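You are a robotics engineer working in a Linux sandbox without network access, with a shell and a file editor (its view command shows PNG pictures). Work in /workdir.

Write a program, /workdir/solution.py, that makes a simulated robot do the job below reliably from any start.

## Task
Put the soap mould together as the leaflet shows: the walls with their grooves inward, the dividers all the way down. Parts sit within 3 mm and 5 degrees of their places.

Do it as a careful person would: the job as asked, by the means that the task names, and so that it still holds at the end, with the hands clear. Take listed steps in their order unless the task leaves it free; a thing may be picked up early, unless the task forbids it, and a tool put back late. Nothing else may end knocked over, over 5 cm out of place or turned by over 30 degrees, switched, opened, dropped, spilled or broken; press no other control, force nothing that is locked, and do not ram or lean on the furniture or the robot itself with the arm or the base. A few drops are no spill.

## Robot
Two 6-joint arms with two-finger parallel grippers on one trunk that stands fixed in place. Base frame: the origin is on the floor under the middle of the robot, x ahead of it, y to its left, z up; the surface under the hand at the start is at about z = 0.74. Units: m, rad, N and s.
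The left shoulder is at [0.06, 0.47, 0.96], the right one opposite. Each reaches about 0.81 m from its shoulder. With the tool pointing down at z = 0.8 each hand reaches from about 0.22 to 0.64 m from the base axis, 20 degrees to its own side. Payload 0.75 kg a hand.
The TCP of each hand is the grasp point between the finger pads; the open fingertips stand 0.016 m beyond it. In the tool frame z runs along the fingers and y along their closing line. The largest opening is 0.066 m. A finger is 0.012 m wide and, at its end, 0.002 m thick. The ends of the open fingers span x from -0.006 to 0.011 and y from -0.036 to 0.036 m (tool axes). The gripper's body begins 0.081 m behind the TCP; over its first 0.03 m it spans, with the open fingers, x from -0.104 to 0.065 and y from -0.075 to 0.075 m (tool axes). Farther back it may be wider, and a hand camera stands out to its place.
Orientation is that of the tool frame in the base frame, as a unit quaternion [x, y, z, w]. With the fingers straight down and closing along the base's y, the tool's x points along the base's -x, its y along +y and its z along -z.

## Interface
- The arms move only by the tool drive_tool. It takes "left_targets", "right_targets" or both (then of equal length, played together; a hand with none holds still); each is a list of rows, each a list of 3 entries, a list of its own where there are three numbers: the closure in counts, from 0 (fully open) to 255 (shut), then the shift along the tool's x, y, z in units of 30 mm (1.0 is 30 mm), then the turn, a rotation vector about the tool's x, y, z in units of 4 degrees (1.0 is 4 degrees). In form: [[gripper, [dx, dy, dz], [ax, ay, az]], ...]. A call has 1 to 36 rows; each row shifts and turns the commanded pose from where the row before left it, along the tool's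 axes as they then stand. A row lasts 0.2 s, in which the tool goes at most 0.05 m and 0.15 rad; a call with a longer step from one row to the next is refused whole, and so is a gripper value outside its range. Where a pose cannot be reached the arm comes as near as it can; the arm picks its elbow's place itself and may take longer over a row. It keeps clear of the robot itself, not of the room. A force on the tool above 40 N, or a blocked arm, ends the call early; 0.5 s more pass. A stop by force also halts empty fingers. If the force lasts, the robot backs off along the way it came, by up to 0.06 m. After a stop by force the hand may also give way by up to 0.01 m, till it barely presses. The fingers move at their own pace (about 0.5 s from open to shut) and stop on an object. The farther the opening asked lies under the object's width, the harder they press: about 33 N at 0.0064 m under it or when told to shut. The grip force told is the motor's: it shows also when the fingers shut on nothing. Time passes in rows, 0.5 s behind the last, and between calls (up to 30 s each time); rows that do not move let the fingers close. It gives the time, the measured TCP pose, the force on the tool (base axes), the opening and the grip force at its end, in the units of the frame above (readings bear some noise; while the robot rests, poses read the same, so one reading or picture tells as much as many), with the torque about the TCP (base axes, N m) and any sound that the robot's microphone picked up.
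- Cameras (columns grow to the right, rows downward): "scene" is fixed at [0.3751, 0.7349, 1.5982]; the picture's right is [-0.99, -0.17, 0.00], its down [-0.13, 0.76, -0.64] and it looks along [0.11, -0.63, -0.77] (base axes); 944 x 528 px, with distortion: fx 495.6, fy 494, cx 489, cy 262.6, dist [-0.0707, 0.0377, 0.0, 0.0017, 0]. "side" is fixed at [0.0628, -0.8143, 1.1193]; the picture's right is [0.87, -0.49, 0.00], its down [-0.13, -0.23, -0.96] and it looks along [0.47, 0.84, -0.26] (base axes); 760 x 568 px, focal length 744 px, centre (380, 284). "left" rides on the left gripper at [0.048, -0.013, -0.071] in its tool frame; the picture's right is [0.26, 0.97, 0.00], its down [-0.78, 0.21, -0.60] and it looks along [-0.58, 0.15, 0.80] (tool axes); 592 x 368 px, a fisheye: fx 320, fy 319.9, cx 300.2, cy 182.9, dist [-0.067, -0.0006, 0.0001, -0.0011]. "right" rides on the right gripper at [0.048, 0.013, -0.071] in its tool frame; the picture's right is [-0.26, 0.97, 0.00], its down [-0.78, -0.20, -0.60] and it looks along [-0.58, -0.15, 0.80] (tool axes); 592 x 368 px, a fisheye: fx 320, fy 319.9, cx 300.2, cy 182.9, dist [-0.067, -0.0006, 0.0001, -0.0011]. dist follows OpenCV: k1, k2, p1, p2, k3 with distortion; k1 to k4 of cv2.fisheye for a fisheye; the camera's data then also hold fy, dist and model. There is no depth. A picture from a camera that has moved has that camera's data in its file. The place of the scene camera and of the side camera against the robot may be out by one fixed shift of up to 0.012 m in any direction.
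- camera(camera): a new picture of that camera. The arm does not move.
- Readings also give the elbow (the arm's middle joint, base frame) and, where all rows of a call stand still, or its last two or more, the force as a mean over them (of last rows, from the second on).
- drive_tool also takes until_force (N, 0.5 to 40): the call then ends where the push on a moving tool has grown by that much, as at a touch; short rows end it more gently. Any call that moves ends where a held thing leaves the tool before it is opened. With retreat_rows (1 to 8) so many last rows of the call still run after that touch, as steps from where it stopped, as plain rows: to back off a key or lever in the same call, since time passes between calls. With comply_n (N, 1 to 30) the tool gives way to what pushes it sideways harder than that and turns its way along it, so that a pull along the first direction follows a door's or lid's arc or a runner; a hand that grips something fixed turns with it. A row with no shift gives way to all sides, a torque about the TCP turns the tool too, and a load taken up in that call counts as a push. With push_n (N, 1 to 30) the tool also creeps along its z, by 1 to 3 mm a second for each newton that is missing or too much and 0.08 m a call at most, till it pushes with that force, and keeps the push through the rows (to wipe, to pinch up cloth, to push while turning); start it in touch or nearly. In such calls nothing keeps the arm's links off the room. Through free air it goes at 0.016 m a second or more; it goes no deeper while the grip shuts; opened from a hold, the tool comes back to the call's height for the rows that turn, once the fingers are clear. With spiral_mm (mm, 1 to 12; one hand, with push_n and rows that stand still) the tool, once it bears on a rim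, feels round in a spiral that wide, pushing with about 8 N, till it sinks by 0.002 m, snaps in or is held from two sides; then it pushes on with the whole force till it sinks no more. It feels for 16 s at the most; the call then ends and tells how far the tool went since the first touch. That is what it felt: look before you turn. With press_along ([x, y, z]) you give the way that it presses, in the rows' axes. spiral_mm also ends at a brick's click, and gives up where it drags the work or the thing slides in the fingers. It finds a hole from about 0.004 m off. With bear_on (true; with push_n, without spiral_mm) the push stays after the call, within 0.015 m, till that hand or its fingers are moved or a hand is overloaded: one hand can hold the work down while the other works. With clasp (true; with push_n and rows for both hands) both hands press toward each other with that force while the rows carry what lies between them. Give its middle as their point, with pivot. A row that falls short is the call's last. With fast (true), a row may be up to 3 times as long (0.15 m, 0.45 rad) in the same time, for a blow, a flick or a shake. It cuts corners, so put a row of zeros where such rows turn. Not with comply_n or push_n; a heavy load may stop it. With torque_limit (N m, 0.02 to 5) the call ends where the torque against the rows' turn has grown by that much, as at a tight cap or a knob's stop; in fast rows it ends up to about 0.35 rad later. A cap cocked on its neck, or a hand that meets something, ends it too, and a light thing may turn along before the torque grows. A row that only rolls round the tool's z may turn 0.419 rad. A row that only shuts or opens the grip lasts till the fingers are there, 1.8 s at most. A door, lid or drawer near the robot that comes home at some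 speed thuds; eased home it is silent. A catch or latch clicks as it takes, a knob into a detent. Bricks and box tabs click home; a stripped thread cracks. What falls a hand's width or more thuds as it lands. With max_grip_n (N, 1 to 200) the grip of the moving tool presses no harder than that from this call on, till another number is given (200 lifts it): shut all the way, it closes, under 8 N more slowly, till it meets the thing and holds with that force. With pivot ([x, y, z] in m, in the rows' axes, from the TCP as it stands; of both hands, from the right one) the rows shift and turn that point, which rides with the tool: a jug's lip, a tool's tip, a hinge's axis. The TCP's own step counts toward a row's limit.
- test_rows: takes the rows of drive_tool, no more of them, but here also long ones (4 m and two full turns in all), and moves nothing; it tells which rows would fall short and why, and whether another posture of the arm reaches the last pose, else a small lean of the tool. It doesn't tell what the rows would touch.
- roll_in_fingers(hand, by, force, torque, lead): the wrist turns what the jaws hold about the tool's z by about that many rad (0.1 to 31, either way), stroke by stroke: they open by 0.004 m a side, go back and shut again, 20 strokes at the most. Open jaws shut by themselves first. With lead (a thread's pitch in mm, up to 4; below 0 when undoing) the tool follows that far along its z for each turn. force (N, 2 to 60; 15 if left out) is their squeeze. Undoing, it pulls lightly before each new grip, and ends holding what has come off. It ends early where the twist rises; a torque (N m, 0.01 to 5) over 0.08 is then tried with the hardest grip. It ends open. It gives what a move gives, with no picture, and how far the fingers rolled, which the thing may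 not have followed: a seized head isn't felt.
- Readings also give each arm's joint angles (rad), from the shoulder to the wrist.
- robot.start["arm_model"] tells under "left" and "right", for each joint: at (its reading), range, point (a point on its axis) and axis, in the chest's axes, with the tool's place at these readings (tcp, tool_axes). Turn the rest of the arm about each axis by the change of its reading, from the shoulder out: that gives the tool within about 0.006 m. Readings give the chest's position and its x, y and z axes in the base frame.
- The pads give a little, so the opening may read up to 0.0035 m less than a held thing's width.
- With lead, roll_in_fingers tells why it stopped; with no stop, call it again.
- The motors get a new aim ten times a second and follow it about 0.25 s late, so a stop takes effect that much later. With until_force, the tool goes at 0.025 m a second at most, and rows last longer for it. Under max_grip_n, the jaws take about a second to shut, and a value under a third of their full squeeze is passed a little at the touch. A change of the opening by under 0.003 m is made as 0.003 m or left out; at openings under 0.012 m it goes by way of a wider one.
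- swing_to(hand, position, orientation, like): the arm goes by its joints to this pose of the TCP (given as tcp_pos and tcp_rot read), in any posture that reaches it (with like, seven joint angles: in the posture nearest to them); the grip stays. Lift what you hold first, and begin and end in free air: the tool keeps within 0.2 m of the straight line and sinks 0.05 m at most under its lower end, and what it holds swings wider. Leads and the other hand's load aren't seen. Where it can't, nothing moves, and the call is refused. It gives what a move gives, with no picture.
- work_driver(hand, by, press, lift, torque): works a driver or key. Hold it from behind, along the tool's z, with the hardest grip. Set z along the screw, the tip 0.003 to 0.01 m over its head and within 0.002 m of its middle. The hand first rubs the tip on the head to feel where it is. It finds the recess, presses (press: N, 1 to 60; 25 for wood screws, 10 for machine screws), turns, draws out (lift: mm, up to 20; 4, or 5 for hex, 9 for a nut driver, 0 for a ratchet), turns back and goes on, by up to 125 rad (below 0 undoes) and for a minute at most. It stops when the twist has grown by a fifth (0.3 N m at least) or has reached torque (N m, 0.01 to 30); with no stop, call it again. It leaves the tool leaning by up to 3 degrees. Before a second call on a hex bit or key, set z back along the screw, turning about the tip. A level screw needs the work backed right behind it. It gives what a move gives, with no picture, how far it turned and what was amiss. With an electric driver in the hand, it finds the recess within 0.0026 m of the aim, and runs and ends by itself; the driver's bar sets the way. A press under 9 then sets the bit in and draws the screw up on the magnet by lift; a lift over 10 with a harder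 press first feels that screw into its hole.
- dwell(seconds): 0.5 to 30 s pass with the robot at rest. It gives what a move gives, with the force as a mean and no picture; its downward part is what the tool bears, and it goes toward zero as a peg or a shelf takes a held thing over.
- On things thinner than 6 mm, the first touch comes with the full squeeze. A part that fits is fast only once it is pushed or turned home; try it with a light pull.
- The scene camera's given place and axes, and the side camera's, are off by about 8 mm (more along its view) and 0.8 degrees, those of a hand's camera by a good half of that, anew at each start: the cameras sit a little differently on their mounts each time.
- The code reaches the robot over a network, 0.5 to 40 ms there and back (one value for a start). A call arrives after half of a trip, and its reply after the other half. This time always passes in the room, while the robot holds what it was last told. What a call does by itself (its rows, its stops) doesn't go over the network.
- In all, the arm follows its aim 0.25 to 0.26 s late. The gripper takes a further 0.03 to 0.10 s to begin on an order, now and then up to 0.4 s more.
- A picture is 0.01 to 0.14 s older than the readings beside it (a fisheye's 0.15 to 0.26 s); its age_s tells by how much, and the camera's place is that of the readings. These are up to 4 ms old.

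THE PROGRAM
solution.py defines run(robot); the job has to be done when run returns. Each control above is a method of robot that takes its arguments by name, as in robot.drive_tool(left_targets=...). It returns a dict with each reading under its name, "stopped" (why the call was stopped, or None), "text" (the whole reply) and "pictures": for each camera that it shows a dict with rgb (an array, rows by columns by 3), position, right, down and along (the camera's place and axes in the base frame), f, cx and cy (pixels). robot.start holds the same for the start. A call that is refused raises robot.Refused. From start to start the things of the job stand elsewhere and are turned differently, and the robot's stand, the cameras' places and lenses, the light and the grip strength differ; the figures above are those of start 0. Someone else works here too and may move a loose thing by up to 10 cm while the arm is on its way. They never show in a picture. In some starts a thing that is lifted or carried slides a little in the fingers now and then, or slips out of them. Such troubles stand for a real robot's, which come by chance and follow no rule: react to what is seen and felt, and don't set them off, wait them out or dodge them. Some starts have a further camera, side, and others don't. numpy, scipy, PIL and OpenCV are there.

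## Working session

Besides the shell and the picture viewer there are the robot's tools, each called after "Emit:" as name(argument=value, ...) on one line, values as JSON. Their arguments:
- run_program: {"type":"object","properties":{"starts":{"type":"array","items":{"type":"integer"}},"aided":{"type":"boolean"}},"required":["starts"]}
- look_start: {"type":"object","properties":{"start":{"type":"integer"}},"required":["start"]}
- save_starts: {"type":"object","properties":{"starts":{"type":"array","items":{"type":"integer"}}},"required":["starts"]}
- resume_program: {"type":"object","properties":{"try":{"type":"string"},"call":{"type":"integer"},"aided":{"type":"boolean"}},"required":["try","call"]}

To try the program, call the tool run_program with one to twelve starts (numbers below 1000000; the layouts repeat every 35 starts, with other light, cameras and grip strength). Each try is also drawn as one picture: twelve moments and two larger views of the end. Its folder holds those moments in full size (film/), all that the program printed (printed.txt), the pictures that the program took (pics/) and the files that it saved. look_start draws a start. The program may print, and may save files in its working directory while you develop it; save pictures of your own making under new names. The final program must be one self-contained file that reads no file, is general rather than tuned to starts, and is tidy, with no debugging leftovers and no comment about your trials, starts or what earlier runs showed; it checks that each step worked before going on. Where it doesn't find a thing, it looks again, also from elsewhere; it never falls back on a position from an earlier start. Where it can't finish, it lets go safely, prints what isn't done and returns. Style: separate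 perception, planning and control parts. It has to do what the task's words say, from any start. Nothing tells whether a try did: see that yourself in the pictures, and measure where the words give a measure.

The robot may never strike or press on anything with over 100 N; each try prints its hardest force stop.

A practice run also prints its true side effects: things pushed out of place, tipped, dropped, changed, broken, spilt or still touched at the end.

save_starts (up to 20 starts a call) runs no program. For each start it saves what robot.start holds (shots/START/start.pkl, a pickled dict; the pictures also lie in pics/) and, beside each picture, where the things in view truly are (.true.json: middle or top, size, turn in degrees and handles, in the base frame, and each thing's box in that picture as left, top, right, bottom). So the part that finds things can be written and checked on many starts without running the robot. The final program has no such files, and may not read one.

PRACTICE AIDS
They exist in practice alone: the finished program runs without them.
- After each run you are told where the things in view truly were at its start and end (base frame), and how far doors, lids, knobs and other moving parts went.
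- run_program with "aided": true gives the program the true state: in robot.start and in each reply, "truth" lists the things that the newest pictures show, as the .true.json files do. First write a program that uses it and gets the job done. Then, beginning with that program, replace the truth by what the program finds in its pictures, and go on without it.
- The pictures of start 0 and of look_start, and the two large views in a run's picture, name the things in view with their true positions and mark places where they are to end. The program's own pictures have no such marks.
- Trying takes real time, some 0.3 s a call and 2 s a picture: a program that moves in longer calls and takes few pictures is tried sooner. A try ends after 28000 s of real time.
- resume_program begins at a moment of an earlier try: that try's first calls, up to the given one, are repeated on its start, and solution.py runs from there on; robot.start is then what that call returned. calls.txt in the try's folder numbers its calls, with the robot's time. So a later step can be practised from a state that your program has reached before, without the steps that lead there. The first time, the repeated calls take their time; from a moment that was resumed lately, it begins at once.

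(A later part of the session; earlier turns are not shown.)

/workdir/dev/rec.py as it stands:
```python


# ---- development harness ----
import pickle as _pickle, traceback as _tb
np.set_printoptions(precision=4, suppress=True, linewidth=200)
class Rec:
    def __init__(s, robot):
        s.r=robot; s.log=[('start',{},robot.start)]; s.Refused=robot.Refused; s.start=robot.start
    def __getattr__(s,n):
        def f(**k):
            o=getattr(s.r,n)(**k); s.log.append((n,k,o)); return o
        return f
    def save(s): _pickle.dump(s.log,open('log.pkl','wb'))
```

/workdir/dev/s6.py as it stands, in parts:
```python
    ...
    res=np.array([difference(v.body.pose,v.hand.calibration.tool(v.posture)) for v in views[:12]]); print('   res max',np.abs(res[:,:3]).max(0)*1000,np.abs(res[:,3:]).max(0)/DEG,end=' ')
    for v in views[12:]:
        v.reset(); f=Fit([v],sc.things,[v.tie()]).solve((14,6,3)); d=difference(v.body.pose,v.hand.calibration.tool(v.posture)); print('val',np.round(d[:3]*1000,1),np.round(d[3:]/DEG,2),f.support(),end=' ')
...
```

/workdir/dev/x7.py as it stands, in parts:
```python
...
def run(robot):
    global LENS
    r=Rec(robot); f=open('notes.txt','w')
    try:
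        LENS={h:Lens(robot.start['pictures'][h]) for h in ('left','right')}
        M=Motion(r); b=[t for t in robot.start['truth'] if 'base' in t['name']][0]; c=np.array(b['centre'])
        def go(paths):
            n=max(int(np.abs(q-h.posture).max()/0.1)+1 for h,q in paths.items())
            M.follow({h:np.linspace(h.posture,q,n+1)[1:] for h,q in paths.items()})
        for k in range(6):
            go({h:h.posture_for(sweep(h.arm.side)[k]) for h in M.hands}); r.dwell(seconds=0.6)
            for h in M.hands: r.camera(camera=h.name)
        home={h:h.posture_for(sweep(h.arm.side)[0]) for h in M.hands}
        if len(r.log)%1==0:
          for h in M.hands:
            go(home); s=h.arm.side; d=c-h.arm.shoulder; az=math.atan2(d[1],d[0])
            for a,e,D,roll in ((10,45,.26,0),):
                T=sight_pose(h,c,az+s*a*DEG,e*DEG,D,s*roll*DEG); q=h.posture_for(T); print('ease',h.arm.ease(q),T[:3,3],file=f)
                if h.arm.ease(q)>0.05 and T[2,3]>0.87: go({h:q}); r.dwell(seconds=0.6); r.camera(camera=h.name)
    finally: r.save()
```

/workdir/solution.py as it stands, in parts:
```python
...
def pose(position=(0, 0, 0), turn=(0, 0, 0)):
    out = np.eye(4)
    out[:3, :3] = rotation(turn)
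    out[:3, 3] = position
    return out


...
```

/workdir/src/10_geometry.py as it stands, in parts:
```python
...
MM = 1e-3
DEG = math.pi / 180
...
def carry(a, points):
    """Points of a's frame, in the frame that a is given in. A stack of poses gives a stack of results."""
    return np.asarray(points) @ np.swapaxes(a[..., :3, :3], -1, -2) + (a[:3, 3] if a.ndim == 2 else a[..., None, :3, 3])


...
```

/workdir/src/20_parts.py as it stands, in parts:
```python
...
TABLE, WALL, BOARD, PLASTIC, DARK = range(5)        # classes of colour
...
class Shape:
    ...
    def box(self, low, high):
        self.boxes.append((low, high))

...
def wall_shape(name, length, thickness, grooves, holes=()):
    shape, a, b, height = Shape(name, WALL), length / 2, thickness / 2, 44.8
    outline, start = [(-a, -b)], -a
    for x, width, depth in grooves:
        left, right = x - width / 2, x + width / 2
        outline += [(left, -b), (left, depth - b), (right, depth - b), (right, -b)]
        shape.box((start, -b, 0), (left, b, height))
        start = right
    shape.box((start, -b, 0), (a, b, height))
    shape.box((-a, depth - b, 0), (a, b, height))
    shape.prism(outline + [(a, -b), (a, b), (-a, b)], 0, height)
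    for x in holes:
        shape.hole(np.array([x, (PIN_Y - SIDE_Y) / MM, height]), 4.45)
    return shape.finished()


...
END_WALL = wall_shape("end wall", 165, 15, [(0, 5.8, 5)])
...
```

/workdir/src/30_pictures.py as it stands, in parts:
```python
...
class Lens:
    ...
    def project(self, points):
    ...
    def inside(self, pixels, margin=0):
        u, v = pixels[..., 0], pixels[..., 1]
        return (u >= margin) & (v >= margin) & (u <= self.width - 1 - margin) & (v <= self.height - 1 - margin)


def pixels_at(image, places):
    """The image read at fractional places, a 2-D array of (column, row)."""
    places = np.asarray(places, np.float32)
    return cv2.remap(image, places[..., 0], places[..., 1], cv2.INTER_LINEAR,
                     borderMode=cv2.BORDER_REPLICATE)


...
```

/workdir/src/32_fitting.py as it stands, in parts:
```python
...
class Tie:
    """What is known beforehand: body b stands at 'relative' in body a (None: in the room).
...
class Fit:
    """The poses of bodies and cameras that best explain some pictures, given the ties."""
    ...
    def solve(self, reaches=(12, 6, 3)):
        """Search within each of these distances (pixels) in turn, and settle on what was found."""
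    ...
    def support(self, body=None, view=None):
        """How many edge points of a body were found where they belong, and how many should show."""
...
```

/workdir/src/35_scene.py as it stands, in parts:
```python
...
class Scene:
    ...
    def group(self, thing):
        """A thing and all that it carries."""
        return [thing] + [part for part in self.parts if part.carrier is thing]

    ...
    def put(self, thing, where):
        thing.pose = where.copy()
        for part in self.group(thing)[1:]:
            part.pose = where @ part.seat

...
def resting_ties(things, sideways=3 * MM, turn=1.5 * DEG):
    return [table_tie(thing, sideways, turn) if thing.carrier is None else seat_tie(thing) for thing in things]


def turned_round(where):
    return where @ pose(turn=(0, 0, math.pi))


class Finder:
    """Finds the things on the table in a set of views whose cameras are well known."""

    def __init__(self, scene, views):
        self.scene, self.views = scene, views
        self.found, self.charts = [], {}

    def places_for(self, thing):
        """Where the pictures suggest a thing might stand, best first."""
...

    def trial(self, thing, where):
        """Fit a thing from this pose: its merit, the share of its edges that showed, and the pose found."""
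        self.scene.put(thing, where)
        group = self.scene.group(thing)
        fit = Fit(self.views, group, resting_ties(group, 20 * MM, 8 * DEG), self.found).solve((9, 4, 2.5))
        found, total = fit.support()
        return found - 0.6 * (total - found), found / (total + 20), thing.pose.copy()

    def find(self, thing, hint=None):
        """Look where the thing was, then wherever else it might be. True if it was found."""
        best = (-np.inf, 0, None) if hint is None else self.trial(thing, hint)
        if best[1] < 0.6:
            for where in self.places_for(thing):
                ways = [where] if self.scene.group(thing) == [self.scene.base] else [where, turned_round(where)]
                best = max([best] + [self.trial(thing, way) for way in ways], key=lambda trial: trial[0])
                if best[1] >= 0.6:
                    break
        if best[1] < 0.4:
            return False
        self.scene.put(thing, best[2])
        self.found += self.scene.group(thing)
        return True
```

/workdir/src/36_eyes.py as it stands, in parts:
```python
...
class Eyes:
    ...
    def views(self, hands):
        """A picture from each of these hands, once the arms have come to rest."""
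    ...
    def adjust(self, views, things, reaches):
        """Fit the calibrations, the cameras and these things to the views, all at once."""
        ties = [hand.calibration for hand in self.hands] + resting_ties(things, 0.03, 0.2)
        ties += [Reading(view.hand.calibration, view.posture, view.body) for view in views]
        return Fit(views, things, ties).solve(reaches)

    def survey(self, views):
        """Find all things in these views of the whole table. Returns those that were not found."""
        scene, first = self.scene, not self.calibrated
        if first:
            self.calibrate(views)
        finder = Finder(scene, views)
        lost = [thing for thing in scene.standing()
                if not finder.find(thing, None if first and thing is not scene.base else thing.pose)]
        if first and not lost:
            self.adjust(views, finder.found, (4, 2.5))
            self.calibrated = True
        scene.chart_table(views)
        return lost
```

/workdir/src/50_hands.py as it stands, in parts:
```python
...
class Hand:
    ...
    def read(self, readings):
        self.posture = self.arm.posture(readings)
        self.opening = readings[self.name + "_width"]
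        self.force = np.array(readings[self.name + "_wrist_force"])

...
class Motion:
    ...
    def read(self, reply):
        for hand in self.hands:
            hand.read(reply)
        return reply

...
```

View /workdir/v/m.png

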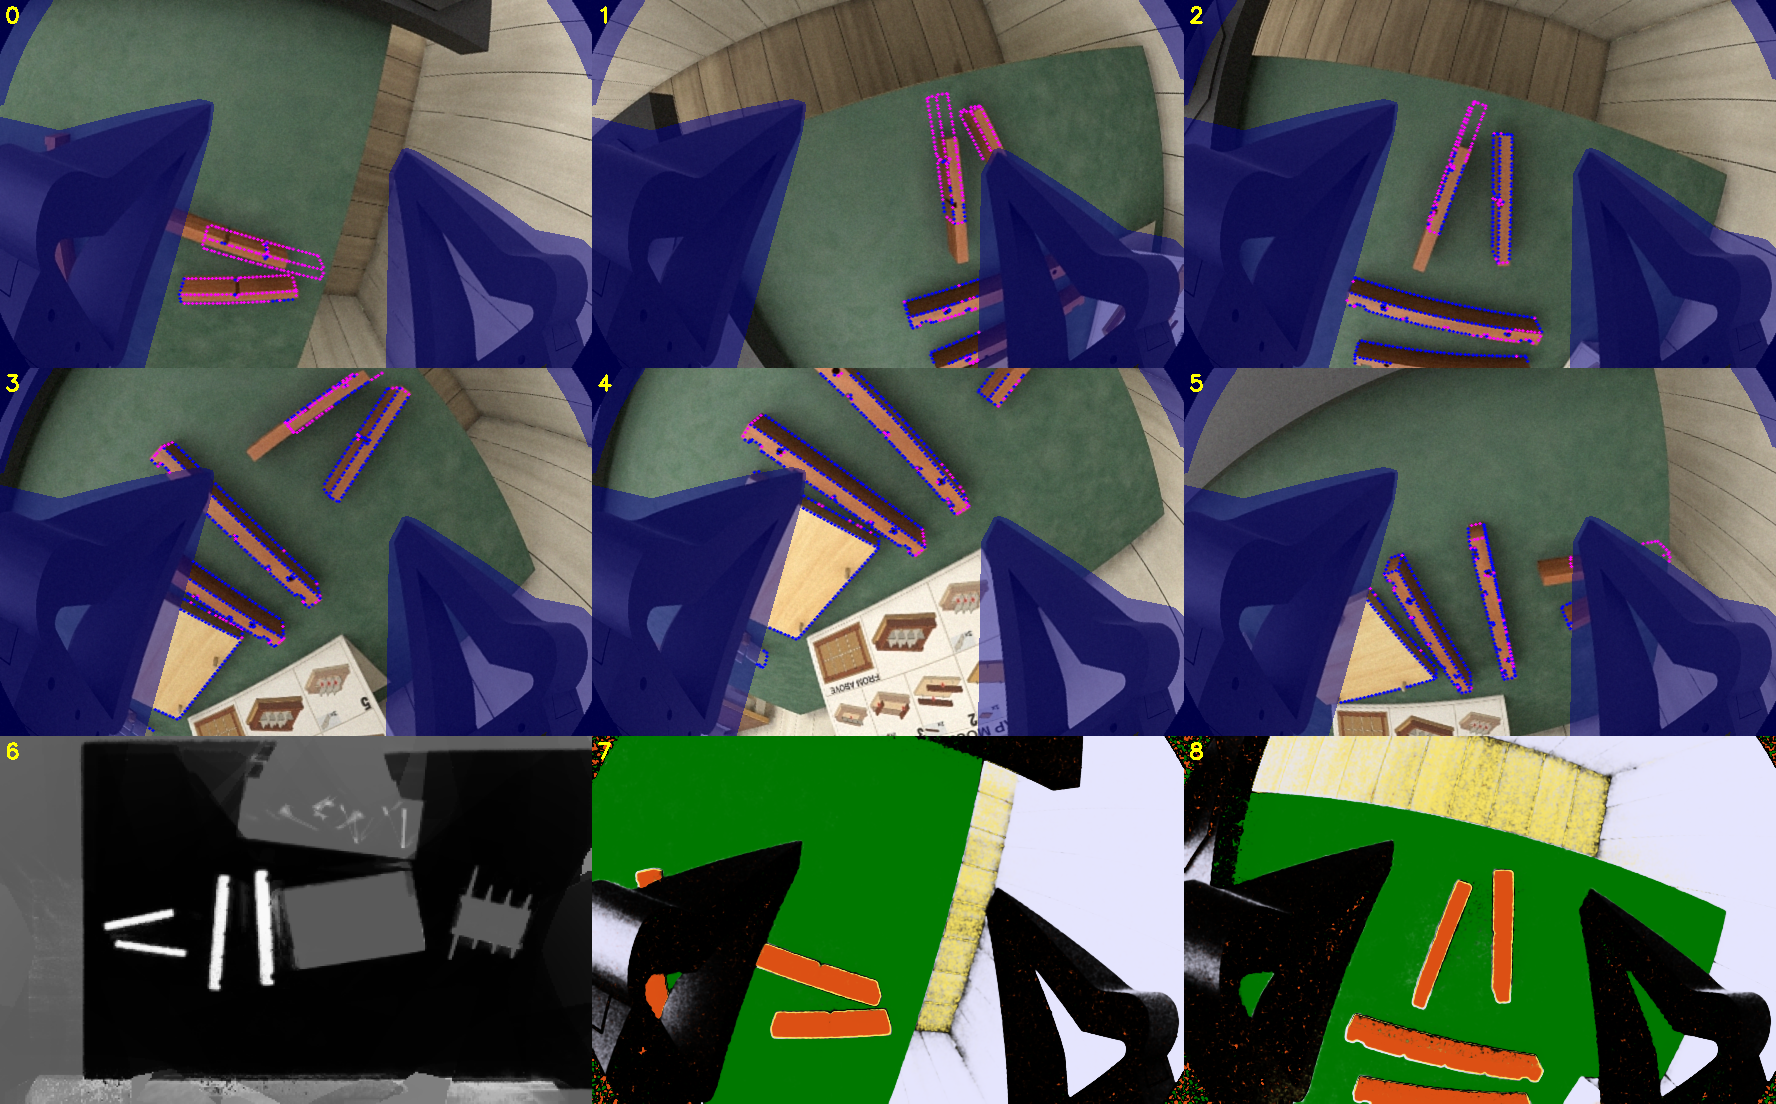

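```bash
cd /workdir; python3 - <<'EOF'
s=open('src/20_parts.py').read()
s=s.replace('''    shape.box((start, -b, 0), (a, b, height))
    shape.box((-a, depth - b, 0), (a, b, height))
''','''    shape.box((start, -b, 0), (a, b, height))
    shape.box((-a, depth - b, 0), (a, b, height))
    shape.notches = np.array([(x, depth / 2 - b, height) for x, width, _ in grooves if width < 10]) * MM
''')
open('src/20_parts.py','w').write(s)
s=open('src/35_scene.py').read()
s=s.replace('''class Finder:''','''def groove_contrast(views, wall, where):
    """How much the top of a wall changes in colour where, at this pose, it should have its grooves."""
    total = weight = 0.0
    points = carry(where, wall.shape.notches[:, None] + np.array([-9, -1, 0, 1, 9])[:, None] * [MM, 0, 0])
    for view in views:
        picture, places = view.picture, view.project(points)
        trust = (picture.lens.inside(places, 2) & (pixels_at(picture.blind, places) == 0)).all(1) \\
            * np.minimum(np.linalg.norm(places[:, 0] - places[:, -1], axis=1), 30) ** 2
        colours = pixels_at(picture.rgb, places)
        beside = colours[:, [0, -1]].mean(1)
        trust *= pixels_at(picture.colours[..., WALL], places)[:, [0, -1]].min(1)
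        total += trust @ (np.linalg.norm(colours[:, 1:-1].mean(1) - beside, axis=1) / (np.linalg.norm(beside, axis=1) + 20))
        weight += trust.sum()
    return total / (weight + 20)


def faces_wrong_way(views, wall):
    return groove_contrast(views, wall, turned_round(wall.pose)) > groove_contrast(views, wall, wall.pose) + 0.02


class Finder:''')
s=s.replace('''        group = self.scene.group(thing)
        fit = Fit(self.views, group, resting_ties(group, 20 * MM, 8 * DEG), self.found).solve((9, 4, 2.5))
        found, total = fit.support()
''','''        group = self.scene.group(thing)
        cameras = [Tie(None, view.body, view.body.pose, [1.2 * MM] * 3 + [0.25 * DEG] * 3) for view in self.views]
        fit = Fit(self.views, group, resting_ties(group, 20 * MM, 8 * DEG) + cameras, self.found).solve((9, 4, 2.5))
        found, total = fit.support()
        for tie in cameras:
            tie.b.pose = tie.relative
''')
s=s.replace('''        self.scene.put(thing, best[2])
''','''        self.scene.put(thing, best[2])
        if thing.shape is END_WALL and faces_wrong_way(self.views, thing):
            thing.pose = turned_round(thing.pose)
''')
open('src/35_scene.py','w').write(s)
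s=open('src/36_eyes.py').read()
s=s.replace("self.adjust(views, finder.found, (4, 2.5))","self.adjust(views, finder.found, (8, 4, 2.5))")
open('src/36_eyes.py','w').write(s)
s=open('dev/s6.py').read()
s=s.replace("    for v in views[12:]:","    print([(round(groove_contrast(views[:12],w,w.pose),2),round(groove_contrast(views[:12],w,turned_round(w.pose)),2)) for w in sc.parts[:4]],end=' ')\n    for v in views[12:0]:").replace("round(groove_contrast(views[:12],w,w.pose),2)","round(float(groove_contrast(views[:12],w,w.pose)),2)").replace("round(groove_contrast(views[:12],w,turned_round(w.pose)),2)","round(float(groove_contrast(views[:12],w,turned_round(w.pose))),2)")
open('dev/s6.py','w').write(s)
EOF
python3 dev/s6.py "range(70,76)" > v/a.txt 2>&1 & python3 dev/s6.py "range(76,82)" > v/b.txt 2>&1; wait; cat v/a.txt v/b.txt | sed 's/base.*side w[^|]*| end/end/; s/res max.*\] \[(/[(/; s/base:.*; end :\(.*; end\)/\1/'
```

```text
70 353/0.83 324/0.78 ; end :355/0.87 321/0.84 ; 18s
   end wa -2,1,0 -0.3 | end wa -2,1,0 0.3
   [(0.44, 0.01), (0.52, 0.01), (0.53, 0.02), (0.58, 0.02)] 
71 440/0.82 467/0.85 ; end :387/0.89 363/0.86 ; 18s
   end wa -5,-2,0 -0.3 | end wa -4,-2,0 0.1
   [(0.47, 0.02), (0.6, 0.01), (0.59, 0.02), (0.62, 0.01)] 
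72 413/0.90 381/0.89 ; end :536/0.92 523/0.89 ; 18s
   end wa -0,2,0 0.1 | end wa -1,1,-0 -0.1
   [(0.42, 0.02), (0.55, 0.02), (0.51, 0.03), (0.52, 0.04)] 
73 357/0.88 393/0.90 ; end :394/0.91 403/0.92 ; 17s
   end wa -3,8,0 0.9 | end wa -3,9,0 0.9
   [(0.56, 0.01), (0.41, 0.02), (0.51, 0.02), (0.66, 0.02)] 
74 418/0.93 389/0.89 ; end :398/0.88 367/0.81 ; 19s
   end wa -4,-3,0 0.1 | end wa -5,-4,0 0.2
   [(0.49, 0.01), (0.33, 0.01), (0.56, 0.03), (0.47, 0.01)] 
75 385/0.89 407/0.91 ; end :316/0.77 348/0.79 ; 18s
   end wa -1,6,0 0.4 | end wa -1,5,0 0.4
   [(0.41, 0.01), (0.41, 0.01), (0.55, 0.01), (0.62, 0.02)] 
76 354/0.81 346/0.79 ; end :267/0.74 306/0.79 ; 18s
   end wa 2,2,0 -0.3 | end wa 3,3,0 0.2
   [(0.4, 0.01), (0.48, 0.02), (0.47, 0.02), (0.61, 0.02)] 
77 405/0.89 439/0.90 ; end :444/0.90 424/0.90 ; 20s
   end wa 10,-5,0 -0.5 | end wa 10,-5,-0 -0.3
   [(0.56, 0.01), (0.37, 0.02), (0.52, 0.02), (0.64, 0.02)] 
78 313/0.81 313/0.84 ; end :379/0.88 389/0.89 ; 18s
   end wa 10,-5,0 -0.6 | end wa 9,-6,0 -0.2
   [(0.6, 0.01), (0.32, 0.01), (0.48, 0.02), (0.42, 0.01)] 
79 326/0.85 346/0.87 ; end :390/0.85 397/0.87 ; 17s
   end wa -4,6,0 0.2 | end wa -3,6,-0 1.0
   [(0.36, 0.02), (0.54, 0.01), (0.45, 0.02), (0.57, 0.01)] 
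80 417/0.93 398/0.89 ; end :418/0.90 459/0.92 ; 19s
   end wa 0,4,0 -0.0 | end wa -0,3,0 -0.1
   [(0.74, 0.02), (0.46, 0.01), (0.58, 0.02), (0.46, 0.02)] 
81 324/0.89 342/0.90 ; end :490/0.93 465/0.88 ; 18s
   end wa 9,-6,0 -1.3 | end wa 7,-8,-0 -0.8
   [(0.4, 0.01), (0.59, 0.01), (0.54, 0.03), (0.53, 0.02)] 
```

```bash
cd /workdir; ls src runs; python3 - <<'EOF'
s=open('src/35_scene.py').read()
old=s[s.index("    def trial(self, thing, where):"):]
new='''    def trial(self, thing, where):
        """Fit a thing from this pose: its merit, the share of its edges that showed, and the pose found."""
        self.scene.put(thing, where)
        group = self.scene.group(thing)
        cameras = [Tie(None, view.body, view.body.pose, [1.2 * MM] * 3 + [0.25 * DEG] * 3) for view in self.views]
        fit = Fit(self.views, group, resting_ties(group, 20 * MM, 8 * DEG) + cameras, self.found).solve((9, 4))
        if thing.shape.colour == WALL and faces_wrong_way(self.views, thing):
            thing.pose = turned_round(thing.pose)
        found, total = fit.solve((2.5,)).support()
        for tie in cameras:
            tie.b.pose = tie.relative
        return found - 0.6 * (total - found), found / (total + 20), thing.pose.copy()

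    def find(self, thing, hint=None):
        """Look where the thing was, then wherever else it might be. True if it was found."""
        best = (-np.inf, 0, None) if hint is None else self.trial(thing, hint)
        if best[1] < 0.7:
            for where in self.places_for(thing):
                ways = [where, turned_round(where)] if len(self.scene.group(thing)) > 1 else [where]
                best = max([best] + [self.trial(thing, way) for way in ways], key=lambda trial: trial[0])
                if best[1] >= 0.7:
                    break
        if best[1] < 0.5:
            return False
        self.scene.put(thing, best[2])
        self.found += self.scene.group(thing)
        return True
'''
s=s.replace(old,new)
open('src/35_scene.py','w').write(s)
s=open('dev/x7.py').read()
s=s.replace("if len(r.log)%1==0:","if False:")
open('dev/x7.py','w').write(s)
EOF
cat src/*.py dev/rec.py dev/x7.py > solution.py; python3 -c "import solution"
```

```text
runs:
004_start0
005_start0
006_start0
009_start70
009_start71
009_start72
009_start73
009_start74
009_start75
009_start76
009_start77
009_start78
009_start79
009_start80
009_start81

src:
00_head.py
10_geometry.py
20_parts.py
22_arm.py
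24_mould.py
30_pictures.py
32_fitting.py
33_calibration.py
34_finding.py
35_scene.py
36_eyes.py
50_hands.py
```

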